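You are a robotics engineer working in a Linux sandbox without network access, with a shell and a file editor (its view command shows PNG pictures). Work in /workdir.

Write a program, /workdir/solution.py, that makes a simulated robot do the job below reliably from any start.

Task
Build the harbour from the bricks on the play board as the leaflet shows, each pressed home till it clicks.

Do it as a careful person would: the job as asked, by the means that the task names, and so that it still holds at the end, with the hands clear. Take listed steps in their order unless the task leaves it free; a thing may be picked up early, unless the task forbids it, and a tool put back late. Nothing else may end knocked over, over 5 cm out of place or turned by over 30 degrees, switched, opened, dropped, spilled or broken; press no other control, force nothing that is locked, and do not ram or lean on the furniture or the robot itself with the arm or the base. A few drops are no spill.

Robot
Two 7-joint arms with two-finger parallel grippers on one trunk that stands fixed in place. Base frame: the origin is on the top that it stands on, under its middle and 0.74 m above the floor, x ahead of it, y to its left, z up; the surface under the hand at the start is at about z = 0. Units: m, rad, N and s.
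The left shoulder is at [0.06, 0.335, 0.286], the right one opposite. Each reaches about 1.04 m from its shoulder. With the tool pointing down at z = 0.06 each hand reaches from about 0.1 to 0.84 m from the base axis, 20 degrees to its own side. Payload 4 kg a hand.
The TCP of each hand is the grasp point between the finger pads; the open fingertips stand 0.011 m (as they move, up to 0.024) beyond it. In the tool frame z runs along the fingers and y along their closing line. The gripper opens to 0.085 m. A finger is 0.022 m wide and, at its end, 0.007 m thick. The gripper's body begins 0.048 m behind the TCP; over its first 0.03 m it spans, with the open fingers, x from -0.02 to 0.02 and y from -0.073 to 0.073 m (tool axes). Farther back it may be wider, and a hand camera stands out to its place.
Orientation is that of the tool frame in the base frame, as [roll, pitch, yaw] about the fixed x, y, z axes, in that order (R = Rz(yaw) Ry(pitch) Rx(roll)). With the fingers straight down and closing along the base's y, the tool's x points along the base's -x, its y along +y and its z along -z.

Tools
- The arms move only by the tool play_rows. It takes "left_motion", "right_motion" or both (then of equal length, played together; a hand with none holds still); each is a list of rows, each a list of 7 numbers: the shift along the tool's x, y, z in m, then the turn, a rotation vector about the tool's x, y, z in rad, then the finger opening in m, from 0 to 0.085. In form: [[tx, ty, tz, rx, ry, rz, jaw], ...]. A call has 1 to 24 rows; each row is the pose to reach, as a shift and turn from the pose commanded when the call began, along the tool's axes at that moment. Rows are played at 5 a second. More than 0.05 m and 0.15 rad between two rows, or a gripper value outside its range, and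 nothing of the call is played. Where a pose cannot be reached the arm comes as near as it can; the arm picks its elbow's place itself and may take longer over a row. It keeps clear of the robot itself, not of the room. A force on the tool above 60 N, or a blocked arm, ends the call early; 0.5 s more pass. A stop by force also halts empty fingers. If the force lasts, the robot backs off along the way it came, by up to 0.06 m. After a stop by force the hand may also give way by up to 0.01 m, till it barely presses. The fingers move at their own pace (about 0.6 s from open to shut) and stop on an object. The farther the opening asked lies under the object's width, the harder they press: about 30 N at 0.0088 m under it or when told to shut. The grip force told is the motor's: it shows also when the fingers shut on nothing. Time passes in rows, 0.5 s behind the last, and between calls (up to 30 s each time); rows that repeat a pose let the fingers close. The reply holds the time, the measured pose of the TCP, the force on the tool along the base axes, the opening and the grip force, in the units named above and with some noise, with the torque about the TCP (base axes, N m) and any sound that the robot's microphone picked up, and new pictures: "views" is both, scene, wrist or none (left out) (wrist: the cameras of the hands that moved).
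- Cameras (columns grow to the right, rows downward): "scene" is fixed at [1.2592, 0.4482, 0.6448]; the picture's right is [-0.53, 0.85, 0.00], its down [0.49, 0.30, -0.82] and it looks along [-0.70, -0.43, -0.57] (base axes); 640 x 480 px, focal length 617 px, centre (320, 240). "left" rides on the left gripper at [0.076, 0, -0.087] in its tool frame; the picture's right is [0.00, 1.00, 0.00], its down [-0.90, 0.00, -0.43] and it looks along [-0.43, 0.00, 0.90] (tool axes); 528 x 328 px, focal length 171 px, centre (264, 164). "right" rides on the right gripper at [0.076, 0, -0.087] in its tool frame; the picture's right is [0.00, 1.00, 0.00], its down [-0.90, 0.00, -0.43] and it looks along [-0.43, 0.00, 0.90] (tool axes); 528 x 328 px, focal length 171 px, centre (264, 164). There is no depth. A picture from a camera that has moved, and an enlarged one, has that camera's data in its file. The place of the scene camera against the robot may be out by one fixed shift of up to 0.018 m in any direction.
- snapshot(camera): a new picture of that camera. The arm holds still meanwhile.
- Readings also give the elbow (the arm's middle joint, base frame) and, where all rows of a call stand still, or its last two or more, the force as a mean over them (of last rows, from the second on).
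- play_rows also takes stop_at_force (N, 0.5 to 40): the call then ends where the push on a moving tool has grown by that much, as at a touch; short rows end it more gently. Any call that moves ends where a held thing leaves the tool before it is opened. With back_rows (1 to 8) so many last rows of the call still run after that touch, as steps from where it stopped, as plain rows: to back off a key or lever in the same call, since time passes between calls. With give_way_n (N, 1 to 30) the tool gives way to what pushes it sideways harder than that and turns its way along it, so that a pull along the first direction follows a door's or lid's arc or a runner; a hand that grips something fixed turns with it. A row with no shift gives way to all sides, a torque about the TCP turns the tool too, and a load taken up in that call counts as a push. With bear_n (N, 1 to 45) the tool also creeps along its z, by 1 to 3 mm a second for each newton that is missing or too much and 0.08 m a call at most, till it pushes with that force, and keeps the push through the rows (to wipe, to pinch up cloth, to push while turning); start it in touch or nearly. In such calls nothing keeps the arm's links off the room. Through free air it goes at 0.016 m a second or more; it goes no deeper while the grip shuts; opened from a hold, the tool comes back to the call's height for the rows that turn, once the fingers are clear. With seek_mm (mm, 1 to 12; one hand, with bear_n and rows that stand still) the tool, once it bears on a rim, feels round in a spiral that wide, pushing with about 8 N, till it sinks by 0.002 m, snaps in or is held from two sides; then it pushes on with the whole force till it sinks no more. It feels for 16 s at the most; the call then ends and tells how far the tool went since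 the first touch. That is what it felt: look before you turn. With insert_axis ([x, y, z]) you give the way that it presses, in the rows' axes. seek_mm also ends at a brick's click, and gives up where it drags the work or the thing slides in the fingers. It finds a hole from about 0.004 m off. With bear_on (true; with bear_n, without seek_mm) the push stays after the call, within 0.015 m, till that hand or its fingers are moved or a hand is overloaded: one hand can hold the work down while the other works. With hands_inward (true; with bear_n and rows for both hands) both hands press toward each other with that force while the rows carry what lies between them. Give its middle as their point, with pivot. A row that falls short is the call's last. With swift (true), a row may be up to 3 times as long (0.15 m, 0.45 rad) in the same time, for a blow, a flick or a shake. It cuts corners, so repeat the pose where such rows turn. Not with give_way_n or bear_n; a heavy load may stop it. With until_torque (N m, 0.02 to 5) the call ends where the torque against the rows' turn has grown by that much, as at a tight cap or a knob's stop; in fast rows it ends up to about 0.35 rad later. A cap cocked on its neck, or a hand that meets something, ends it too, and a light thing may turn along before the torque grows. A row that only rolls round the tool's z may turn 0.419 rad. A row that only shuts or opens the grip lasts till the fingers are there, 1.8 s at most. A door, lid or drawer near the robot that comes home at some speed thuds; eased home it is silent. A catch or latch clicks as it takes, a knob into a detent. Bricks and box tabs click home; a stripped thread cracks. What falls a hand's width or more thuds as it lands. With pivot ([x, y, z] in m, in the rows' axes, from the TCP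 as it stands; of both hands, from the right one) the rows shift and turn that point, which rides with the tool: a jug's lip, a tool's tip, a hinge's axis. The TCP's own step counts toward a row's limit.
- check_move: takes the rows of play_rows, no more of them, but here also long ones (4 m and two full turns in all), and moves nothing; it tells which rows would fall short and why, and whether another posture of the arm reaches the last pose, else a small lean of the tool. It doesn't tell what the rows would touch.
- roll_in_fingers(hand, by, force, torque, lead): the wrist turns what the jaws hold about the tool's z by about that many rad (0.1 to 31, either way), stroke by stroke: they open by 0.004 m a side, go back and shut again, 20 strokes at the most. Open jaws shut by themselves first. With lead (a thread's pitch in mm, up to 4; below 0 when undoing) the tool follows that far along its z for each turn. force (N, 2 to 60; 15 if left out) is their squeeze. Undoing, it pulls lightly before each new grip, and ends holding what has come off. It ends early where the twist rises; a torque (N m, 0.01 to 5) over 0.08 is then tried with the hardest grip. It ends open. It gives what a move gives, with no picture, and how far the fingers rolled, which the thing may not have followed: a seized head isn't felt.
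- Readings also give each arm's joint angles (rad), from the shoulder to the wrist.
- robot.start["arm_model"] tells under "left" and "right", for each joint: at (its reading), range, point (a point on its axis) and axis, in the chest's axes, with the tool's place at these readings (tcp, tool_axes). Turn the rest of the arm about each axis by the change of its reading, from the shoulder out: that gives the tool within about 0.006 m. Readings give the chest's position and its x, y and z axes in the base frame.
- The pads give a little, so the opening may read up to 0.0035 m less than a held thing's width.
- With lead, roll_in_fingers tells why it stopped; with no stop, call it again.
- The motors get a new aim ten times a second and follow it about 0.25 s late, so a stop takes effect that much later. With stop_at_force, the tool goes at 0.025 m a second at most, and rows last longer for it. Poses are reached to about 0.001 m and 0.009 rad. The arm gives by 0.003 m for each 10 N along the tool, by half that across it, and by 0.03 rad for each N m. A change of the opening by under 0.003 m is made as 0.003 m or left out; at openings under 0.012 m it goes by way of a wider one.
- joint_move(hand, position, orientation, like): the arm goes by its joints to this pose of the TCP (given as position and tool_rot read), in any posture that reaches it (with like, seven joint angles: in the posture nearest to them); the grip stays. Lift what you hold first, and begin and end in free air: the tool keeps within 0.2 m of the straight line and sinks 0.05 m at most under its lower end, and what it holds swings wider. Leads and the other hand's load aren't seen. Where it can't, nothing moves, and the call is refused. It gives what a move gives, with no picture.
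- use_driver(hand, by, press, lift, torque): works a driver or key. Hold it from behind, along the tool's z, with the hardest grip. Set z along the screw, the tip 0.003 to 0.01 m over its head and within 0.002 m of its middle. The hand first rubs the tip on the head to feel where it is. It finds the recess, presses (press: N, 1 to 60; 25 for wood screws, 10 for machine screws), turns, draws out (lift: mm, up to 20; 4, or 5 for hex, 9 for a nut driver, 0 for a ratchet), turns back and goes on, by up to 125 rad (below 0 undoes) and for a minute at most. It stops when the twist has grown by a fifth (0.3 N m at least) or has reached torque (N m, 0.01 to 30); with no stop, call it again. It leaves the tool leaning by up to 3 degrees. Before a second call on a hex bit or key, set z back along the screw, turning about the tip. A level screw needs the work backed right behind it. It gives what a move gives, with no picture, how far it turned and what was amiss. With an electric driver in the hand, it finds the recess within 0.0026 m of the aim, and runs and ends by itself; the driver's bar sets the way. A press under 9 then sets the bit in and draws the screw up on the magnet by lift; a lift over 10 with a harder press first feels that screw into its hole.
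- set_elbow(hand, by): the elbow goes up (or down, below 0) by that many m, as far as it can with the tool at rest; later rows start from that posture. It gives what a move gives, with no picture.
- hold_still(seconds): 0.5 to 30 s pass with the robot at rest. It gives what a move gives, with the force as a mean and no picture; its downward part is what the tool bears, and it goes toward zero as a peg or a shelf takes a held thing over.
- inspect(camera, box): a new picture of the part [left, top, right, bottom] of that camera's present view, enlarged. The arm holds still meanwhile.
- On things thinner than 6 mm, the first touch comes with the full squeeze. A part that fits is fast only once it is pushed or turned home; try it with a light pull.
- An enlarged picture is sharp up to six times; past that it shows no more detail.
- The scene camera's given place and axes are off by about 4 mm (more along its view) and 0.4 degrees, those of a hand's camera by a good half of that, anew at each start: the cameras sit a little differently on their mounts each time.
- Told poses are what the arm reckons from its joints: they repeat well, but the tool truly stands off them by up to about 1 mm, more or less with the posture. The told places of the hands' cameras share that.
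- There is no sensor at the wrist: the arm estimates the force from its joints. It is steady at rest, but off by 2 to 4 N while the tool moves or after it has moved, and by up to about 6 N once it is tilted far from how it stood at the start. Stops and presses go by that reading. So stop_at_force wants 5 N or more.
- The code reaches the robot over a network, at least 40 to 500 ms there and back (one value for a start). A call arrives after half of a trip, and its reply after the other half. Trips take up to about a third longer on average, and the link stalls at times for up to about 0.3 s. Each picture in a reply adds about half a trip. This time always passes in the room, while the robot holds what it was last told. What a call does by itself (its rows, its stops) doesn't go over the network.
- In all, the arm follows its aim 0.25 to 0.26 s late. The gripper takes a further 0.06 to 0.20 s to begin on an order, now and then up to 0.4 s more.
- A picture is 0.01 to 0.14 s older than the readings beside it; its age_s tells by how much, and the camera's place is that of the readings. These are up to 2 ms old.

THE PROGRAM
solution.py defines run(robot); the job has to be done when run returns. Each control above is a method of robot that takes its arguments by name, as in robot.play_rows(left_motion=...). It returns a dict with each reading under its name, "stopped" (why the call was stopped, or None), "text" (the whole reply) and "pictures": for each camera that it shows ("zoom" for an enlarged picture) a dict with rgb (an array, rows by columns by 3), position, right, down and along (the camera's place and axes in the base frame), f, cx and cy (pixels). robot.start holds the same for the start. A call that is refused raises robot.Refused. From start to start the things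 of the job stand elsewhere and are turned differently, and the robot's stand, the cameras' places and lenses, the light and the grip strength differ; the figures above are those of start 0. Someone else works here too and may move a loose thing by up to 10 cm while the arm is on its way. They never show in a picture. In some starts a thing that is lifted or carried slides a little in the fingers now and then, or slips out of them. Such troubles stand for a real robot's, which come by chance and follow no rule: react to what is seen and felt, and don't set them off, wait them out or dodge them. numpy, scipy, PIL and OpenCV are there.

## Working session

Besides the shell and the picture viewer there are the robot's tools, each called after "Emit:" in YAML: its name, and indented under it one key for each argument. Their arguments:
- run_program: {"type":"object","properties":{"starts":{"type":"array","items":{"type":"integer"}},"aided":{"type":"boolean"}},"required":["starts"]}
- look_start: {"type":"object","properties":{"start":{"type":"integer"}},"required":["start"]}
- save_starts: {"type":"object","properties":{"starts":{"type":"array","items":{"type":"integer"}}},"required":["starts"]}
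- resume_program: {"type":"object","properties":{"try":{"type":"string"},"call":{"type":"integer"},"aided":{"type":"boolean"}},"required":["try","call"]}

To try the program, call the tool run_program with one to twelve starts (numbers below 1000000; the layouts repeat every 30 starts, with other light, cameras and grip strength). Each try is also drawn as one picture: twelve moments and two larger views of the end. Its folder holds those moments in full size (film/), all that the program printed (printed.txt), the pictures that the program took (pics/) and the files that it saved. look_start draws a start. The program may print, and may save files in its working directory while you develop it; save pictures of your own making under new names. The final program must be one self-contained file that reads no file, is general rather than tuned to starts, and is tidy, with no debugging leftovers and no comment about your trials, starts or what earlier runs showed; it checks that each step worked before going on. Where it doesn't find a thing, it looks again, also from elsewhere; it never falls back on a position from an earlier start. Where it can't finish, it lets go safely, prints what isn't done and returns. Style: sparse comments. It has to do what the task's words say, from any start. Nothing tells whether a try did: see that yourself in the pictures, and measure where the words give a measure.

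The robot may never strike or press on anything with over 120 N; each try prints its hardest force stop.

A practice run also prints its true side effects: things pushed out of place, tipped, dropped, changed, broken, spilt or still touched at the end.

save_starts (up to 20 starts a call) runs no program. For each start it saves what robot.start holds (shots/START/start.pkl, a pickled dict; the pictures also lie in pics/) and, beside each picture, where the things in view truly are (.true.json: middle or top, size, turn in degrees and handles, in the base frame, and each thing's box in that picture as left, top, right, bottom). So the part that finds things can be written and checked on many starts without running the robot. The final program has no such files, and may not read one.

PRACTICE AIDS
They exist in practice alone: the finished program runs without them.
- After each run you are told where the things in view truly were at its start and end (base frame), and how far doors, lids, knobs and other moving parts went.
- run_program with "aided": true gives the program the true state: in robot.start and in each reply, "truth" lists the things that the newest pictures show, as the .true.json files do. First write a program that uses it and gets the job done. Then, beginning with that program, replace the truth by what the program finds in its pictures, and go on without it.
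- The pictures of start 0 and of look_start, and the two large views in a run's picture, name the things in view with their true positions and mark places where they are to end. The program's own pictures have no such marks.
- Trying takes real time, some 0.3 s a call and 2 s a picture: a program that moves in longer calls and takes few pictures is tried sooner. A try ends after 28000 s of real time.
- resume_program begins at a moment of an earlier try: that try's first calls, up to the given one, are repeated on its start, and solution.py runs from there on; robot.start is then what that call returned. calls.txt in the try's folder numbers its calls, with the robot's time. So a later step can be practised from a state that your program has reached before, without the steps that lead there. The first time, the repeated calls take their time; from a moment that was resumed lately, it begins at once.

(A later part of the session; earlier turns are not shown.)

```bash
cd /workdir && ls -la . src dev && cat src/a_geom.py
```

```text
.:
total 44
drwxr-xr-x  9 agent agent 4096 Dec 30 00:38 .
drwxr-xr-x 22 root  root  4096 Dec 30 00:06 ..
drwxr-xr-x  2 agent agent 4096 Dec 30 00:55 dev
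drwxr-xr-x  2 agent agent 4096 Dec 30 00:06 pics
drwxr-xr-x 22 agent agent 4096 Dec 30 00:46 runs
drwxr-xr-x 32 agent agent 4096 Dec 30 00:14 shots
-rw-r--r--  1 agent agent 3955 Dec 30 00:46 solution.py
drwxr-xr-x  2 agent agent 4096 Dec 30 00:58 src
drwxr-xr-x  3 agent agent 4096 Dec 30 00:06 start0
drwxr-xr-x  2 agent agent 4096 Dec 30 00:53 v

dev:
total 76
drwxr-xr-x 2 agent agent 4096 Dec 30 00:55 .
drwxr-xr-x 9 agent agent 4096 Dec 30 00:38 ..
-rw-r--r-- 1 agent agent 1857 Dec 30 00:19 base0.py
-rw-r--r-- 1 agent agent 3375 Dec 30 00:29 base1.py
-rw-r--r-- 1 agent agent 2235 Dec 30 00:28 board0.py
-rw-r--r-- 1 agent agent 2048 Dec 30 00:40 dims.py
-rw-r--r-- 1 agent agent 1857 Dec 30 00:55 dims2.py
-rw-r--r-- 1 agent agent  837 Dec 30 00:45 env.py
-rw-r--r-- 1 agent agent  820 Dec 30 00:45 env2.py
-rw-r--r-- 1 agent agent 2112 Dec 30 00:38 fit1.py
-rw-r--r-- 1 agent agent  653 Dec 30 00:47 grip.py
-rw-r--r-- 1 agent agent  875 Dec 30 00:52 lib.py
-rw-r--r-- 1 agent agent  754 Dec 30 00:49 masks.py
-rw-r--r-- 1 agent agent  410 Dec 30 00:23 mos.py
-rw-r--r-- 1 agent agent 2420 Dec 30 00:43 pads.py
-rw-r--r-- 1 agent agent 1209 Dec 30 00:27 reach.py
-rw-r--r-- 1 agent agent  420 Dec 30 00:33 show.py
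-rw-r--r-- 1 agent agent 2326 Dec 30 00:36 stats.py
-rw-r--r-- 1 agent agent 2880 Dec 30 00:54 t_find.py

src:
total 80
drwxr-xr-x 2 agent agent  4096 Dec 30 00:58 .
drwxr-xr-x 9 agent agent  4096 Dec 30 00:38 ..
-rw-r--r-- 1 agent agent 12548 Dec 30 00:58 a_geom.py
-rw-r--r-- 1 agent agent 13325 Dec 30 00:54 b_vision.py
-rw-r--r-- 1 agent agent 12520 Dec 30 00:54 c_find.py
-rw-r--r-- 1 agent agent  6778 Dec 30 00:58 d_arm.py
-rw-r--r-- 1 agent agent 14554 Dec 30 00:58 e_plan.py
"""Builds the brick harbour of the leaflet with two arms and their hand cameras."""
from dataclasses import dataclass
from functools import lru_cache
from itertools import product

import cv2
import numpy as np
from numpy.lib.stride_tricks import sliding_window_view
from scipy.spatial import ConvexHull
from scipy.spatial.transform import Rotation

MM = 0.001
DEG = np.pi / 180
X, Y, Z = np.eye(3)
PITCH = 16 * MM
COURSE = 19.2 * MM
THIN = 6.4 * MM
STUD_HEIGHT = 4.2 * MM
STUD_RADIUS = 4.65 * MM
HOLE_RADIUS = 2.9 * MM
PLAY = 0.27 * MM
SLOPE_LIP = 6.2 * MM
BOARD_TOP = 9 * MM

# The leaflet's steps: colour, shape, first column, first row, course, half turns.
DESIGN = (
    ('grey', '2x4', 0, 0, 0, 0), ('grey', '2x4', 4, 0, 0, 0), ('grey', '2x4', 8, 0, 0, 0),
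    ('red', '2x4', 0, 0, 1, 0), ('yellow', '2x4', 4, 0, 1, 0), ('white', 'round', 10, 0, 1, 0),
    ('red', '2x4', 0, 0, 2, 0), ('red', 'round', 10, 0, 2, 0),
    ('green', 'slope', 4, 0, 2, 1), ('green', 'slope', 6, 0, 2, 0),
    ('black', 'slope', 0, 0, 3, 1), ('black', 'slope', 2, 0, 3, 0), ('white', 'round', 10, 0, 3, 0),
    ('yellow', '2x2', 10, 0, 4, 0), ('red', 'plate', 10, 0, 5, 0),
    ('orange', '2x6', 1, 5, 0, 0), ('green', 'round', 10, 5, 0, 0),
    ('white', '2x2', 2, 5, 1, 0), ('white', 'slope', 4, 5, 1, 0),
    ('black', 'round', 2, 5, 2, 0))


# ---------------------------------------------------------------- geometry

def unit(v):
    return v / (np.linalg.norm(v, axis=-1, keepdims=True) + 1e-12)


def wrap(a):
    return (a + np.pi) % (2 * np.pi) - np.pi


def turn(vector):
    return cv2.Rodrigues(np.asarray(vector, float))[0]


def rotvec(R):
    return Rotation.from_matrix(R[:3, :3]).as_rotvec()


def frame(R=None, p=(0, 0, 0)):
    T = np.eye(4)
    if R is not None:
        T[:3, :3] = R
    T[:3, 3] = p
    return T


def inverse(T):
    return frame(T[:3, :3].T, -T[:3, :3].T @ T[:3, 3])


def apply(T, points):
    return np.asarray(points) @ T[:3, :3].T + T[:3, 3]


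def shifted(T, by):
    return frame(T[:3, :3], T[:3, 3] + by)


def pointing_down(yaw):
    return turn(yaw * Z) @ np.diag([1.0, -1, -1])


def heading(T):
    return np.arctan2(T[1, 0], T[0, 0])


def tilt(T):
    return np.arccos(np.clip(T[2, 2], -1, 1))


def box(*spans):
    return np.array(list(product(*spans)), float)


def plane_grid(xs, ys, z):
    x, y = np.meshgrid(xs, ys)
    return np.stack([x, y, np.full_like(x, z)], -1)


def circle(n):
    a = (np.arange(n) + 0.5) * 2 * np.pi / n
    return np.c_[np.cos(a), np.sin(a), np.zeros(n)]


class Solid:
    """A convex body."""

    def __init__(self, corners, planes=None):
        self.corners = corners
        if planes is None:
            planes = ConvexHull(corners).equations
            planes = planes[np.unique(planes.round(5) + 0.0, axis=0, return_index=True)[1]]
        self.planes = planes

    def moved(self, T):
        return Solid(apply(T, self.corners), self.planes @ inverse(T))

    def distance(self, points):
        return (points @ self.planes[:, :3].T + self.planes[:, 3]).max(-1)

    def hides(self, points, eye, grow):
        a = points @ self.planes[:, :3].T + self.planes[:, 3] - grow
        b = self.planes[:, :3] @ eye + self.planes[:, 3] - grow
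        t = a / (a - b + 1e-15)
        enter = np.where(a > 0, np.where(b > 0, 2, t), 0).max(1)
        return enter < np.where((b > 0) & (a <= 0), t, 1).min(1)


# ---------------------------------------------------------------- shapes

EDGE, SMOOTH, RIM, HOLE = range(4)


class Model:
    """Solids and studs, with samples of their edges: point, direction, both face normals, kind, length."""

    def __init__(self, solids, studs, samples):
        self.solids, self.studs, self.samples = solids, studs, samples
        self.corners = np.vstack([s.corners for s in solids])
        self.centre = (self.corners.min(0) + self.corners.max(0)) / 2
        self.radius = np.linalg.norm(self.corners - self.centre, axis=1).max()
        tips = studs[:, None] + STUD_RADIUS * circle(8) + STUD_HEIGHT * Z
        self.outline = np.vstack([self.corners, tips.reshape(-1, 3)])

    def moved(self, T):
        s = self.samples.copy()
        s[:, :12] = (s[:, :12].reshape(-1, 4, 3) @ T[:3, :3].T).reshape(-1, 12)
        s[:, :3] += T[:3, 3]
        return Model([b.moved(T) for b in self.solids], apply(T, self.studs), s)

    def seen_from(self, eye):
        """The samples in sight, and which of them lie on the silhouette."""
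        s = self.samples
        ray = unit(eye - s[:, :3])
        a, b, kind = (ray * s[:, 6:9]).sum(1), (ray * s[:, 9:12]).sum(1), s[:, 12]
        contour = a * b < 0
        keep = np.where(kind == HOLE, a > 0.3, np.where(kind == SMOOTH, contour, np.maximum(a, b) > 0))
        if len(self.solids) > 1 or eye[2] < self.corners[:, 2].max():
            for solid in self.solids:
                keep[keep] = ~solid.hides(s[keep, :3], eye, -0.3 * MM)
        body = np.flatnonzero(keep & (kind <= SMOOTH))
        if len(self.studs) and len(body):
            start = s[body, None, :3] - self.studs
            way = (eye - s[body, :3])[:, None]
            ends = np.stack([-start[..., 2], STUD_HEIGHT - start[..., 2]]) / (way[..., 2] + 1e-12)
            low, high = ends.min(0).clip(0, 1), ends.max(0).clip(0, 1)
            t = (-(start * way)[..., :2].sum(-1) / ((way[..., :2] ** 2).sum(-1) + 1e-12)).clip(low, high)
            miss = np.linalg.norm((start + t[..., None] * way)[..., :2], axis=-1)
            keep[body] = ~((miss < STUD_RADIUS) & (high > low)).any(1)
        return s[keep], (contour & (kind <= SMOOTH))[keep]


def edge_samples(solid, spacing):
    on = np.abs(solid.corners @ solid.planes[:, :3].T + solid.planes[:, 3]) < 1e-6
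    rows = []
    for i, j in zip(*np.nonzero(np.triu(on.astype(int) @ on.T >= 2, 1))):
        a, b = solid.corners[[i, j]]
        n1, n2 = solid.planes[on[i] & on[j]][:2, :3]
        length = np.linalg.norm(b - a)
        count = max(1, round(length / spacing))
        for t in (np.arange(count) + 0.5) / count:
            rows.append([*(a + t * (b - a)), *unit(b - a), *n1, *n2, SMOOTH if n1 @ n2 > 0.95 else EDGE,
                         length / count])
    return np.array(rows)


def stud_samples(studs, count):
    rows = []
    for stud, out in product(studs, circle(count)):
        along = [-out[1], out[0], 0]
        for radius, kind, share in ((STUD_RADIUS, RIM, 0.5), (HOLE_RADIUS, HOLE, 1.5)):
            rows.append([*(stud + STUD_HEIGHT * Z + radius * out), *along, *Z, *out, kind,
                         share * 2 * np.pi * radius / count])
    return np.array(rows).reshape(-1, 14)


# studs along x, studs along y, height, quarter turns after which it looks the same
SHAPES = {'2x4': (4, 2, COURSE, 2), '2x6': (6, 2, COURSE, 2), '2x2': (2, 2, COURSE, 1),
          'round': (2, 2, COURSE, 1), 'slope': (2, 2, COURSE, 4), 'plate': (2, 2, THIN, 1),
          'base': (12, 8, THIN, 2)}


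@lru_cache(None)
def model_of(shape):
    """Origin in the middle of the underside; a slope falls towards +x."""
    nx, ny, height, _ = SHAPES[shape]
    a, b = nx * PITCH / 2 - PLAY, ny * PITCH / 2 - PLAY
    studs = box((np.arange(nx) - (nx - 1) / 2) * PITCH, (np.arange(ny) - (ny - 1) / 2) * PITCH, [height])
    corners = box((-a, a), (-b, b), (0, height))
    if shape == 'round':
        corners = np.vstack([a * circle(32), a * circle(32) + height * Z])
    elif shape == 'slope':
        corners = np.vstack([box((-a, a), (-b, b), [0]), box((-a, 0), (-b, b), [height]),
                             box([a], (-b, b), [SLOPE_LIP])])
        studs = studs[studs[:, 0] < 0]
    solid = Solid(corners)
    fine = shape != 'base'
    return Model([solid], studs, np.vstack([edge_samples(solid, (2.5 if fine else 3) * MM),
                                            stud_samples(studs, 12 if fine else 8)]))


def assembly(parts):
    """One model of several (shape, pose) parts, without the studs that are covered."""
    models = [model_of(shape).moved(T) for shape, T in parts]
    solids = [m.solids[0] for m in models]
    samples = np.vstack([m.samples for m in models])
    studs = np.vstack([m.studs for m in models])
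    for solid in solids:
        studs = studs[solid.distance(studs + 2 * MM * Z) > 0]
    return Model(solids, studs, samples)


@lru_cache(None)
def hull_of(shape):
    """A simple body round a brick and its studs."""
    model = model_of(shape)
    (a, b, height), top = model.corners.max(0), model.outline[:, 2].max()
    if shape == 'round':
        ring = a / np.cos(np.pi / 8) * circle(8)
        return Solid(np.vstack([ring, ring + top * Z]))
    if shape == 'slope':
        return Solid(np.vstack([box((-a, a), (-b, b), [0]), box((-a, -3 * MM), (-b, b), [top]),
                                box([a], (-b, b), [SLOPE_LIP])]))
    return Solid(box((-a, a), (-b, b), (0, top)))


def facing_down(normal):
    """The least turn that makes a face's normal point down."""
    axis = np.cross(normal, -Z)
    return turn(np.arccos(np.clip(-normal[2], -1, 1)) * (unit(axis) if np.linalg.norm(axis) > 1e-6 else Y))


@lru_cache(None)
def lying_faces(shape):
    """The normals of the faces, other than the underside, that a brick can lie on."""
    if shape == 'slope':
        return -X, Y, -Y, unit(np.array([COURSE - SLOPE_LIP, 0, PITCH]))
    return {'round': (X, unit(X + Y), Z), '2x2': (X, Z), 'plate': (X, Z)}.get(shape, (X, Y, Z))


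@dataclass(eq=False)
class Brick:
    colour: str
    shape: str
    pose: np.ndarray
    support: float = 1.0

    def __str__(self):
        return f'{self.colour} {self.shape}'

    @property
    def model(self):
        return model_of(self.shape)

    @property
    def centre(self):
        return apply(self.pose, self.model.centre)

    @property
    def body(self):
        return self.model.solids[0].moved(self.pose)

    @property
    def hull(self):
        return hull_of(self.shape).moved(self.pose)

    def moved(self, T):
        return Brick(self.colour, self.shape, T @ self.pose, self.support)


def seats():
    """The bricks of the harbour in the order of building, in the frame of the base plate."""
    return [Brick(colour, shape, frame(turn(halves * np.pi * Z), (
        (column + SHAPES[shape][0] / 2 - 6) * PITCH, (3 - row) * PITCH, THIN + course * COURSE)))
        for colour, shape, column, row, course, halves in DESIGN]


# ---------------------------------------------------------------- the gripper

WIDE_OPEN = 85 * MM
WRIST = 310 * MM


def fingertip(opening):
    """How far the fingertips stand beyond the TCP."""
    return np.sqrt((57.1 * MM) ** 2 - (opening / 2 - 4.9 * MM) ** 2) - 32 * MM


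@lru_cache(None)
def fingers(millimetres):
    half, tip = millimetres / 2, fingertip(millimetres * MM) / MM
    parts = [box((-11, 11), (half, half + 7.5), (tip - 38, tip)),
             box((-8, 8), (half, half + 13.5), (tip - 40, tip - 6)),
             np.vstack([box((-15, 15), (half, half + 16), [tip - 37]), box((-8, 8), [half + 33], [tip - 42]),
                        box((-8, 8), [63 + 0.26 * half], [-62 - 0.4 * half])]),
             np.vstack([box((-20, 20), (half - 1, half + 14), [tip - 43]), box((-20, 20), [6], [-66]),
                        box((-8, 8), [63 + 0.26 * half], [-80 - 0.4 * half, -62 - 0.4 * half])])]
    return [Solid(corners * (MM, side * MM, MM)) for corners in parts for side in (1, -1)]


PALM = Solid(box((-20, 20), (-40, 40), (-95, -62)) * MM)
HOUSING = [Solid(corners * MM) for corners in (
    np.vstack([41 * circle(8) - 90 * Z, 41 * circle(8) - 170 * Z]),
    np.vstack([43 * circle(8) - 170 * Z, 52 * circle(8) - 350 * Z]),
    box((30, 97), (-15, 15), (-125, -78)),
    box((-57, -30), (-20, 20), (-120, -76)),
    box((30, 76), (-47, 47), (-175, -122)))]


@lru_cache(None)
def pad_marks():
    """The light flanks of the open pads, and the far edges of their rubber, in the tool frame."""
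    rows = []
    for side in (1, -1):
        a, b, c, d, e, f = np.array([[10.7, 44.35, 7.9], [10.7, 49.6, 7.9], [10.7, 49.6, -26.5], [10.7, 44.35, -26.5],
                                     [-11.3, 42.85, 3], [-11.3, 42.85, -26.5]]) * (MM, side * MM, MM)
        for p, q, normal, kind in ((a, b, Z, EDGE), (b, c, -side * Y, HOLE), (c, d, Z, HOLE),
                                   (d, a, side * Y, HOLE), (e, f, -side * Y, EDGE)):
            rows += [[*(p + t * (q - p)), *unit(q - p), *X, *normal, kind, 2.5 * MM]
                     for t in np.linspace(0.15, 0.85, 8)]
    return Model([Solid(box((-MM, MM), (-MM, MM), (-MM, MM)))], np.zeros((0, 3)), np.array(rows))
```

```bash
cd /workdir && cat src/b_vision.py
```

```text
# ---------------------------------------------------------------- pictures

WOOD = np.array([0.90, 0.80, 0.60])


class View:
    """A picture with its camera; usable marks the pixels that show the room."""

    def __init__(self, rgb, pose, f, centre, usable=None):
        self.rgb, self.pose, self.f, self.centre = rgb, pose, f, np.asarray(centre, float)
        self.eye = pose[:3, 3]
        self.size = np.array(rgb.shape[1::-1])
        self.usable = np.ones(rgb.shape[:2], np.uint8) if usable is None else usable
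        self.cache = {}

    @staticmethod
    def of(picture):
        u, _, vt = np.linalg.svd(np.stack([picture[k] for k in ('right', 'down', 'along')], 1))
        return View(picture['rgb'].astype(np.float32) / 255, frame(u @ vt, picture['position']),
                    picture['f'], (picture['cx'] - 0.5, picture['cy'] - 0.5))

    def project(self, points):
        q = (np.asarray(points) - self.eye) @ self.pose[:3, :3]
        return self.centre + self.f * q[..., :2] / np.maximum(q[..., 2:], 1e-3)

    def at_height(self, pixels, z):
        q = (np.asarray(pixels, float) - self.centre) / self.f
        ray = q @ self.pose[:3, :2].T + self.pose[:3, 2]
        return self.eye + ray * (z - self.eye[2]) / np.minimum(ray[..., 2:], -1e-3)

    def shows(self, points):
        uv = np.rint(self.project(points)).astype(int)
        inside = ((uv >= 0) & (uv < self.size)).all(-1)
        uv = uv.clip(0, self.size - 1)
        return inside & (self.usable[uv[..., 1], uv[..., 0]] > 0)

    def sample(self, image, pixels):
        uv = np.atleast_2d(pixels).astype(np.float32)
        out = cv2.remap(image, uv if uv.ndim == 3 else uv[None], None, cv2.INTER_LINEAR,
                        borderMode=cv2.BORDER_REPLICATE)
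        return out if uv.ndim == 3 else out[0]

    def mask_of(self, points, grow=0):
        mask = np.zeros(self.rgb.shape[:2], np.uint8)
        hull = cv2.convexHull(np.rint(self.project(points).clip(-9000, 9000)).astype(np.int32))
        cv2.fillConvexPoly(mask, hull, 1)
        if grow:
            cv2.polylines(mask, [hull], True, 1, 2 * int(grow) + 1)
        return mask

    def hide(self, solids, grow=2):
        for solid in solids:
            self.usable = self.usable & (1 - self.mask_of(solid.corners, grow))

    def pixel_size(self, point):
        return ((point - self.eye) @ self.pose[:3, 2]) / self.f

    def crop(self, point, radius, pixel):
        """What a camera in the same place would see when aimed at the point, at the given pixel size."""
        along = unit(point - self.eye)
        right = unit(np.cross(self.pose[:3, 1], along))
        R = np.stack([right, np.cross(along, right), along], 1)
        f, half = np.linalg.norm(point - self.eye) / pixel, int(radius / pixel)
        source = np.array([[self.f, 0, self.centre[0]], [0, self.f, self.centre[1]], [0, 0, 1]])
        H = source @ self.pose[:3, :3].T @ R @ np.linalg.inv([[f, 0, half], [0, f, half], [0, 0, 1]])
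        shrink = pixel / self.pixel_size(point)
        rgb = cv2.GaussianBlur(self.rgb, (0, 0), 0.4 * shrink) if shrink > 1.3 else self.rgb
        size = (2 * half + 1, 2 * half + 1)
        rgb = cv2.warpPerspective(rgb, H, size, flags=cv2.INTER_CUBIC | cv2.WARP_INVERSE_MAP,
                                  borderMode=cv2.BORDER_REPLICATE)
        usable = cv2.warpPerspective(self.usable, H, size, flags=cv2.INTER_NEAREST | cv2.WARP_INVERSE_MAP)
        return View(rgb.clip(0, 2), frame(R, self.eye), f, (half, half), usable)

    def balance(self, where, gain):
        """Gives the wood within the mask its usual colour, starting from the last gain; returns the new gain."""
        rgb = self.rgb[(where & self.usable) > 0][::3]
        if len(rgb) > 200:
            hue, saturation, value = cv2.cvtColor(rgb[None], cv2.COLOR_RGB2HSV)[0].T
            wood = (hue > 25) & (hue < 70) & (saturation > 0.12) & (saturation < 0.55) & (value > 0.4)
            if wood.sum() > 200:
                rgb = rgb[wood & (value >= np.percentile(value[wood], 30))]
                found = WOOD / np.median(rgb, 0)
                burnt = np.mean(rgb.max(1) > 0.985) > 0.4
                gain = gain * found[2] / gain[2] if burnt else found
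        self.rgb = self.rgb * gain.astype(np.float32)
        return gain

    def smooth(self, blur):
        if blur not in self.cache:
            self.cache[blur] = cv2.GaussianBlur(self.rgb, (0, 0), blur)
        return self.cache[blur]

    def colour(self, *names):
        if 'colours' not in self.cache:
            rgb = self.smooth(0.8)
            log = np.log(rgb + 0.04)
            a, b, value = log[..., 0] - log[..., 1], log[..., 2] - log[..., 1], rgb.max(-1)
            angle = np.arctan2(-b, a) / DEG
            neutral = np.hypot(a - 0.01, b + 0.02) < 0.125
            self.cache['colours'] = {
                'blue': (b > 0.15) & (a < 0) & (b - a > 0.25),
                'red': (a > 0.25) & (np.abs(angle) < 24),
                'orange': (a > 0.33) & (angle >= 24) & (angle < 60) & (value > 0.4),
                'yellow': (a > 0.1) & (b < -0.55) & (angle >= 60) & (value > 0.4),
                'green': (a < -0.33) & (b < -0.15),
                'black': (value < 0.36) & (np.abs(a) < 0.3) & (b > -0.5) & (b < 0.15) | neutral & (value < 0.46),
                'grey': neutral & (value > 0.33) & (value < 0.85),
                'white': neutral & (value > 0.6),
                'wood': (a > 0) & (a < 0.25) & (b < -0.15) & (b > -0.5) & (value > 0.45),
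                'mat': (a < -0.07) & (a > -0.35) & (b < -0.08) & (b > -0.4) & (value > 0.25)}
        return np.any([self.cache['colours'][name] for name in names], 0).astype(np.uint8) & self.usable


# ---------------------------------------------------------------- fitting a model to a picture

class Edges:
    """The edge samples of a model that a view can see."""

    def __init__(self, view, model, T, blockers=()):
        samples, contour = model.seen_from(apply(inverse(T), view.eye))
        points = apply(T, samples[:, :3])
        keep = view.shows(points)
        for solid in blockers:
            keep[keep] = ~solid.hides(points[keep], view.eye, 0.7 * MM)
        self.view, self.share = view, samples[keep, 13].sum() / (samples[:, 13].sum() + 1e-9)
        self.samples, self.contour = samples[keep], contour[keep]
        self.hole = self.samples[:, 12] == HOLE
        self.place(T)

    def place(self, T):
        s = self.samples
        self.points = apply(T, s[:, :3])
        self.pixels = self.view.project(self.points)
        step = self.view.project(apply(T, s[:, :3] + 0.1 * MM * s[:, 3:6])) - self.pixels
        self.normal = unit(step)[:, ::-1] * (1, -1)
        outward = np.where(self.hole[:, None], s[:, 9:12], s[:, 6:9] + s[:, 9:12])
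        out = self.view.project(apply(T, s[:, :3] + 0.1 * MM * outward)) - self.pixels
        self.normal *= np.where((out * self.normal).sum(1) < 0, -1, 1)[:, None]
        seen = np.linalg.norm(step, axis=1) * self.view.pixel_size(self.points) / (0.1 * MM)
        self.length = s[:, 13] * seen.clip(0, 1)

    def measure(self, reach):
        """For each sample the offset to the likeliest edge across it, in pixels, and how clear that edge is."""
        view, count = self.view, int(np.ceil(reach)) + 2
        steps = np.arange(-count, count + 1.0)
        line = self.pixels[:, None] + steps[:, None] * self.normal[:, None]
        side = self.normal[:, None, ::-1] * (1, -1)
        rgb = view.smooth(0.8 if reach < 5 else 1.3)
        strips = np.stack([view.sample(rgb, line + k * side) for k in (-1, 0, 1)])
        left, middle, right = strips / (strips[1].mean(1, keepdims=True) + 0.25)
        profile = (left + middle + right) / 3
        slope = (profile[:, 2:] - profile[:, :-2]) / 2
        strength = np.where(self.hole[:, None], slope.sum(-1).clip(0) / np.sqrt(3), np.linalg.norm(slope, axis=-1))
        across = np.linalg.norm(left - right, axis=-1)[:, 2:-2] / 2
        before, here, after = strength[:, :-2], strength[:, 1:-1], strength[:, 2:]
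        offset = steps[2:-2] + (0.5 * (before - after) / np.minimum(before - 2 * here + after, -1e-6)).clip(-0.5, 0.5)
        clear = ((here ** 2 - across ** 2) / (here ** 2 + 0.018 ** 2)).clip(0) * (here >= before) * (here >= after)
        best = (clear * here ** 0.3 * np.exp(-0.5 * (offset / reach) ** 2)).argmax(1)
        rows = np.arange(len(best))
        return offset[rows, best], clear[rows, best]


@dataclass
class Fit:
    pose: np.ndarray
    support: float = 0.0
    length: float = 0.0
    holes: float = 0.0
    share: float = 0.0

    @property
    def evidence(self):
        return (self.support - 0.35) * self.length


def spread(shift, angle, axes=None):
    """The weight of a prior with these standard deviations along and about the given axes."""
    R = np.eye(3) if axes is None else axes[:3, :3]
    weight = np.zeros((6, 6))
    weight[:3, :3] = R @ np.diag(np.broadcast_to(angle, 3) ** -2.0) @ R.T
    weight[3:, 3:] = R @ np.diag(np.broadcast_to(shift, 3) ** -2.0) @ R.T
    return weight


def refine(views, model, T, prior, reaches, blockers=(), anchor=None):
    """Moves the model from T until its edges lie on those of the pictures."""
    anchor = T if anchor is None else anchor
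    for k, reach in enumerate(reaches):
        if k % 3 == 0:
            seen = [e for e in (Edges(v, model, T, blockers) for v in views) if len(e.samples) > 8]
            if not seen:
                return Fit(T)
        centre = apply(T, model.centre)
        rows, offsets, weights = [], [], []
        for edges in seen:
            edges.place(T)
            view = edges.view
            offset, clear = edges.measure(reach)
            q = (edges.points - view.eye) @ view.pose[:3, :3]
            gradient = np.c_[edges.normal, -(edges.normal * q[:, :2]).sum(1) / q[:, 2]] * view.f / q[:, 2:]
            gradient = gradient @ view.pose[:3, :3].T
            rows.append(np.c_[np.cross(edges.points - centre, gradient), gradient])
            offsets.append(offset)
            weights.append(clear * edges.length / (2.5 * MM))
        J, offset, weight = np.vstack(rows), np.concatenate(offsets), np.concatenate(weights)
        away = np.r_[rotvec(T[:3, :3] @ anchor[:3, :3].T), centre - apply(anchor, model.centre)]
        step, scale = np.zeros(6), 0.35 * reach + 0.2
        for widen in (2, 1, 1):
            w = weight / (1 + ((offset - J @ step) / (widen * scale)) ** 2) ** 2 / scale ** 2 / 4
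            step = np.linalg.solve(J.T @ (J * w[:, None]) + prior, J.T @ (w * offset) - prior @ away)
        R = turn(step[:3])
        T = frame(R, centre + step[3:] - R @ centre) @ T
    return judge(views, model, T, blockers)


def judge(views, model, T, blockers=()):
    seen = [e for e in (Edges(v, model, T, blockers) for v in views) if len(e.samples) > 8]
    if not seen:
        return Fit(T)
    hit = []
    for edges in seen:
        offset, clear = edges.measure(2)
        slack = max(0.9, 0.4 * MM / edges.view.pixel_size(edges.points.mean(0)))
        hit.append(clear * np.exp(-0.5 * (offset / slack) ** 2))
    hit, length, hole = (np.concatenate(v) for v in (hit, [e.length for e in seen], [e.hole for e in seen]))
    holes = float(hit[hole].mean()) if hole.any() else 0.0
    return Fit(T, float(hit @ length / length.sum()), float(length.sum()), holes, max(e.share for e in seen))


class Matcher:
    """Slides models over a view and tells where their edges agree best with it."""

    def __init__(self, view, mask, reach):
        tones = np.log(view.smooth(0.8) + 0.25)
        gx, gy = (cv2.Sobel(tones, -1, *d, scale=1 / 8) for d in ((1, 0), (0, 1)))
        xx, yy, xy = (gx * gx).sum(-1), (gy * gy).sum(-1), (gx * gy).sum(-1)
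        lx, ly = gx.mean(-1), gy.mean(-1)
        soft = cv2.GaussianBlur(mask.astype(np.float32), (0, 0), 2)
        maps = [(xx - yy) / (xx + yy + 0.03 ** 2), 2 * xy / (xx + yy + 0.03 ** 2),
                lx / np.sqrt(lx ** 2 + ly ** 2 + 0.02 ** 2), ly / np.sqrt(lx ** 2 + ly ** 2 + 0.02 ** 2),
                cv2.Sobel(soft, -1, 1, 0, scale=-0.5), cv2.Sobel(soft, -1, 0, 1, scale=-0.5)]
        maps = np.stack([np.pad(cv2.GaussianBlur(m, (0, 0), 0.7) * view.usable, reach) for m in maps])
        self.view, self.reach = view, reach
        self.windows = sliding_window_view(maps, (2 * reach + 1, 2 * reach + 1), axis=(1, 2))

    def best(self, model, T, blockers=()):
        edges = Edges(self.view, model, T, blockers)
        if len(edges.samples) < 8:
            return -np.inf, T
        u, v = np.rint(edges.pixels).astype(int).T
        nx, ny = edges.normal.T
        total = np.zeros(self.windows.shape[-2:], np.float32)
        parts = ((~edges.hole, 0, nx * nx - ny * ny, 2 * nx * ny), (edges.hole, 2, nx, ny), (edges.contour, 4, nx, ny))
        for pick, layer, first, second in parts:
            for k, factor in enumerate((first, second)):
                total += np.tensordot((factor * edges.length)[pick].astype(np.float32),
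                                      self.windows[layer + k, v[pick], u[pick]], 1)
        dv, du = np.array(np.unravel_index(total.argmax(), total.shape)) - self.reach
        move = self.view.pose[:3, :2] @ (du, dv) * self.view.pixel_size(apply(T, model.centre))
        return total.max() - 0.25 * edges.length.sum(), shifted(T, move)
```

```bash
cd /workdir && cat src/c_find.py
```

```text
# ---------------------------------------------------------------- finding the board, the plate and the bricks

def disc(radius):
    return cv2.getStructuringElement(cv2.MORPH_ELLIPSE, (2 * max(1, round(radius)) + 1,) * 2)


def patches(mask):
    """The connected parts of a mask, largest first."""
    count, labels, stats, _ = cv2.connectedComponentsWithStats(mask.astype(np.uint8))
    return [labels == k for k in sorted(range(1, count), key=lambda k: -stats[k, cv2.CC_STAT_AREA])[:30]]


class Board:
    """The play board; its x runs across it, away from the robot, and its y along it to the left."""

    def __init__(self, points):
        centre, size, angle = cv2.minAreaRect(points[:, :2].astype(np.float32))
        across = angle * DEG + (np.pi / 2 if size[0] > size[1] else 0)
        across += np.pi * (np.cos(across) * centre[0] + np.sin(across) * centre[1] < 0)
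        self.pose = frame(turn(across * Z), (*centre, 0))
        self.half = np.sort(size) / 2

    def point(self, x, y, z=0.0):
        return apply(self.pose, (x, y, z))

    def inset(self, points):
        """How far points lie inside the board's edge."""
        return (self.half - np.abs(apply(inverse(self.pose), points)[..., :2])).min(-1)

    def ground(self, points):
        return np.where(self.inset(points) > -3 * MM, BOARD_TOP, 0)

    def mask(self, view, margin):
        pixels = plane_grid(*(np.arange(0.0, n, 4) for n in view.size), 0)[..., :2]
        inside = self.inset(view.at_height(pixels, BOARD_TOP)) > -margin
        return cv2.resize(inside.astype(np.uint8), tuple(view.size), interpolation=cv2.INTER_NEAREST)


def board_in_scene(view):
    """The patch of wood that the blue plate lies on, or None."""
    grid = plane_grid(np.arange(-0.3, 1.14, 3 * MM), np.arange(-1.0, 1.1, 3 * MM), BOARD_TOP)
    rgb = view.sample(view.rgb, view.project(grid)) * view.shows(grid)[..., None]
    log = np.log(cv2.GaussianBlur(rgb, (0, 0), 1) + 0.016)
    tones = np.stack([log[..., 0] - log[..., 1], log[..., 2] - log[..., 1], log[..., 1]], -1)
    blue = (tones[..., 1] > 0.3) & (tones[..., 1] - tones[..., 0] > 0.45)
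    for patch in patches(cv2.morphologyEx(blue.astype(np.uint8), cv2.MORPH_CLOSE, disc(1)))[:3]:
        plate = cv2.dilate(patch.astype(np.uint8), disc(2))
        ring = (cv2.dilate(plate, disc(9)) > cv2.dilate(plate, disc(2))) & (tones[..., 0] > 0)
        if not ring.any():
            continue
        off = tones - np.median(tones[ring], 0)
        wood = (np.abs(off[..., 0]) < 0.09) & (np.abs(off[..., 1]) < 0.17) & (off[..., 2] > -0.35)
        for part in patches(cv2.morphologyEx(wood.astype(np.uint8) | plate, cv2.MORPH_OPEN, disc(4))):
            if (part & patch).any():
                board = Board(grid[part])
                if 0.1 < board.half[0] < 0.25 and 0.3 < board.half[1] < 0.5:
                    return board
    return None


def board_in_views(views, rough):
    """The board's outline from balanced pictures taken above it."""
    grid = apply(rough.pose, plane_grid(*(np.arange(-h - 0.04, h + 0.04, 2 * MM) for h in rough.half), BOARD_TOP))
    nearest, wood = np.full(grid.shape[:2], np.inf), np.zeros(grid.shape[:2], np.uint8)
    for view in views:
        far = np.where(view.shows(grid), np.linalg.norm(grid - view.eye, axis=-1), np.inf)
        seen = view.sample(view.colour('wood').astype(np.float32), view.project(grid)) > 0.5
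        wood, nearest = np.where(far < nearest, seen, wood), np.minimum(far, nearest)
    parts = patches(cv2.morphologyEx(wood, cv2.MORPH_OPEN, disc(6)))
    parts = [grid[part] for part in parts if np.mean(rough.inset(grid[part]) > 0.02) > 0.5]
    if not parts:
        return rough
    board = Board(np.vstack(parts))
    return board if np.abs(board.half - rough.half).max() < 0.04 else rough


def level(T, height):
    return frame(turn(heading(T) * Z), (T[0, 3], T[1, 3], height))


def plate_by_colour(view, near, last=None):
    """Where the plate's rectangle covers most blue and least ground; the last pose, unless another is clearly better."""
    step, reach = 2 * MM, 130
    ticks = np.arange(-reach, reach + 1) * step
    grid = plane_grid(near[0] + ticks, near[1] + ticks, BOARD_TOP + THIN)
    votes = view.colour('blue').astype(np.float32) - view.colour('wood', 'mat')
    votes = view.sample(votes, view.project(grid)) * view.shows(grid).astype(np.float32)
    window = plane_grid(ticks[70:-70], ticks[70:-70], 0)

    def covered(yaw):
        inside = (np.abs(window @ turn(yaw * Z))[..., :2] < (6 * PITCH, 4 * PITCH)).all(-1)
        return cv2.filter2D(votes, -1, inside.astype(np.float32), borderType=cv2.BORDER_CONSTANT) * step ** 2

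    first = 0 if last is None else heading(last)
    area, pose = 0, None
    for yaw in first + np.arange(-90, 90, 3) * DEG:
        score = covered(yaw)
        if score.max() > area:
            area, pose = score.max(), frame(turn(yaw * Z), grid.reshape(-1, 3)[score.argmax()] - THIN * Z)
    if area < 0.003:
        return None
    if last is not None:
        u, v = np.rint((last[:2, 3] - near[:2]) / step).astype(int).clip(-reach, reach) + reach
        if covered(first)[v, u] > area - 0.0005:
            return last
    return pose


def fit_plate(view, model, T, slack, blockers=()):
    """Fits the plate, with what is built on it, from a pose that is right to about slack."""
    T = level(T, BOARD_TOP)
    pixels = slack / view.pixel_size(T[:3, 3])
    reaches = [max(1.5, pixels * 0.75 ** k) for k in range(9)]
    return refine([view], model, T, spread([0.01, 0.01, 0.001], [0.003, 0.003, 0.1]), reaches, blockers)


HUES = {'red': ('red', 'orange'), 'grey': ('grey', 'white', 'black'), 'white': ('white', 'grey')}
FAMILIES = (('red', 'orange'), ('yellow',), ('green',), ('black', 'grey', 'white'))
KINDS = sorted({step[:2] for step in DESIGN})


def colour_of(view, shape, T, blockers=()):
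    """The colour of a brick at this pose, and how much of its outline that colour's family fills."""
    inside = cv2.erode(view.mask_of(apply(T, model_of(shape).corners)), disc(1)) & view.usable
    for solid in blockers:
        inside &= 1 - view.mask_of(solid.corners, 2)
    if inside.sum() < 30:
        return None, 0

    def share(*names):
        return view.colour(*names)[inside > 0].mean()

    # Glare whitens a brick, so a hue or darkness outweighs white and grey.
    weights = {'white': 1, 'grey': 1, 'black': 2.5}
    colour = max((c for c, s in KINDS if s == shape), key=lambda c: share(*HUES.get(c, [c])) * weights.get(c, 4))
    if colour == 'orange' and share('orange') < share('red'):
        return None, 0
    own = share(*next(family for family in FAMILIES if colour in family))
    return colour, min(own + share('white') * (colour not in weights), 4 * own)


@lru_cache(None)
def attitudes(shape, stage):
    """Turns to try for a brick: flat on its underside, tilted over an edge, or lying on another face."""
    yaws = [turn(a * DEG * Z) for a in range(0, 90 * SHAPES[shape][3], 15)]
    if stage == 0:
        return yaws
    if stage == 1:
        return [turn(20 * DEG * way) @ R for way in circle(6) for R in yaws]
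    return [turn(a * DEG * Z) @ facing_down(face) for face in lying_faces(shape) for a in range(0, 360, 15)]


def settle(view, shape, T, board, blockers=()):
    """The exact pose of a loose brick from a near one; flat on the board if it is close to that."""
    model = model_of(shape)
    centre = apply(T, model.centre)
    pixel = max(0.3 * MM, 0.8 * view.pixel_size(centre))
    crop = view.crop(centre, model.radius + 10 * MM, pixel)
    reaches = [max(1.5, 1.6 * MM / pixel * 0.8 ** k) for k in range(9)]
    fit = refine([crop], model, T, spread([0.01, 0.01, 0.003], 0.2), reaches, blockers)
    flat = level(fit.pose, BOARD_TOP)
    ray = fit.pose[:3, 3] - view.eye
    if tilt(fit.pose) < 7 * DEG and abs(fit.pose[2, 3] - BOARD_TOP) < -0.02 * ray[2] and board.inset(flat[:3, 3]) > -3 * MM:
        flat[:3, 3] = view.eye + ray * (BOARD_TOP - view.eye[2]) / ray[2]
        other = refine([crop], model, flat, spread([0.01, 0.01, 0.0003], [0.002, 0.002, 0.2]), reaches[3:], blockers)
        if other.support > fit.support - 0.05:
            other.pose = level(other.pose, BOARD_TOP)
            return other
    return fit


def recognise(view, pixel, family, board, blockers=()):
    """The brick of this colour family whose middle shows near the pixel, or None."""
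    shapes = sorted({shape for colour, shape in KINDS if colour in family})
    point = view.at_height(pixel, 20 * MM)
    crop = view.crop(point, 68 * MM, 0.8 * MM)
    mask = crop.colour(*family)
    matcher = Matcher(crop, mask, 10)
    found = []
    for stage in range(3):
        for shape in shapes:
            model, tries = model_of(shape), []
            for R in attitudes(shape, stage):
                height = BOARD_TOP - 3 * MM * (stage == 1) - ((model.corners - model.centre) @ R[2]).min() * (stage != 1)
                centre = view.at_height(pixel, height + model.centre[2] * (stage == 1))
                tries.append(matcher.best(model, frame(R, centre - R @ model.centre), blockers))
            tries.sort(key=lambda t: -t[0])
            prior = spread([0.01, 0.01, 0.004], 0.25 if stage else [0.08, 0.08, 0.25])
            for _, T in tries[:3 if stage else 2]:
                fit = refine([crop], model, T, prior, (4, 3, 3, 2, 2, 1.5), blockers)
                colour, filled = colour_of(crop, shape, fit.pose, blockers)
                if filled > 0.5 and fit.share > 0.6:
                    outline = crop.mask_of(apply(fit.pose, model.outline), 2)
                    spilt = mask[cv2.dilate(outline, disc(3)) > outline].mean()
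                    found.append((fit.evidence * (1 - spilt) * filled, fit, shape, spilt))
        if found:
            _, fit, shape, spilt = max(found, key=lambda f: f[0])
            on_board = board.inset(fit.pose[:3, 3]) > 12 * MM and tilt(fit.pose) < 5 * DEG
            if fit.support > 0.62 and spilt < 0.1 and (stage or on_board):
                break
    if not found:
        return None
    fit = settle(view, shape, fit.pose, board, blockers)
    colour, filled = colour_of(crop, shape, fit.pose, blockers)
    return Brick(colour, shape, fit.pose, fit.support) if fit.support > 0.45 and filled > 0.5 else None


def blobs(view, board, known):
    """Patches of brick colours on or beside the board that no known brick explains: (family, mask, pixel size)."""
    free = board.mask(view, 55 * MM)
    for brick in known:
        if view.pixel_size(brick.centre) > 0:
            free &= 1 - view.mask_of(apply(brick.pose, brick.model.outline), 2.5 * MM / view.pixel_size(brick.centre))
    size = view.pixel_size(view.at_height(view.size / 2, BOARD_TOP))
    found = []
    for family in FAMILIES:
        mask = cv2.morphologyEx(view.colour(*family) & free, cv2.MORPH_CLOSE, disc(1.2 * MM / size))
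        parts = patches(cv2.morphologyEx(mask, cv2.MORPH_OPEN, disc(2.5 * MM / size)))
        found += [(family, part, size) for part in parts if 1.8e-4 < part.sum() * size ** 2 < 90e-4]
    return found


def middle(mask):
    return np.argwhere(mask).mean(0)[::-1]


def new_bricks(view, board, known):
    """The bricks that a picture shows whole, other than the known ones."""
    border = cv2.erode(view.usable, disc(2), borderValue=0) == 0
    found, queue = [], blobs(view, board, known)
    while queue:
        family, blob, size = queue.pop(0)
        if border[blob].any():
            continue
        seeds = [middle(blob)]
        pixels = np.argwhere(blob)[:, ::-1].astype(np.float32)
        if len(pixels) * size ** 2 > 14e-4:
            seeds += list(cv2.kmeans(pixels, 2, None, (cv2.TERM_CRITERIA_MAX_ITER, 10, 0), 2, 0)[2])
        blockers = [b.body for b in known + found if np.linalg.norm(b.centre - view.at_height(seeds[0], 0.02)) < 0.1]
        best, most = None, 0
        for seed in seeds:
            brick = recognise(view, seed, family, board, blockers)
            if brick and all(b.hull.distance(brick.centre) > 0 for b in known + found):
                covered = view.mask_of(apply(brick.pose, brick.model.outline), 1.5 * MM / size)[blob].mean()
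                if covered * (brick.support - 0.3) > most:
                    best, most = brick, covered * (brick.support - 0.3)
                if covered > 0.85:
                    break
        if best:
            found.append(best)
            queue += [b for b in blobs(view, board, known + found) if b[0] == family and (b[1] & blob).any()]
    return found
```

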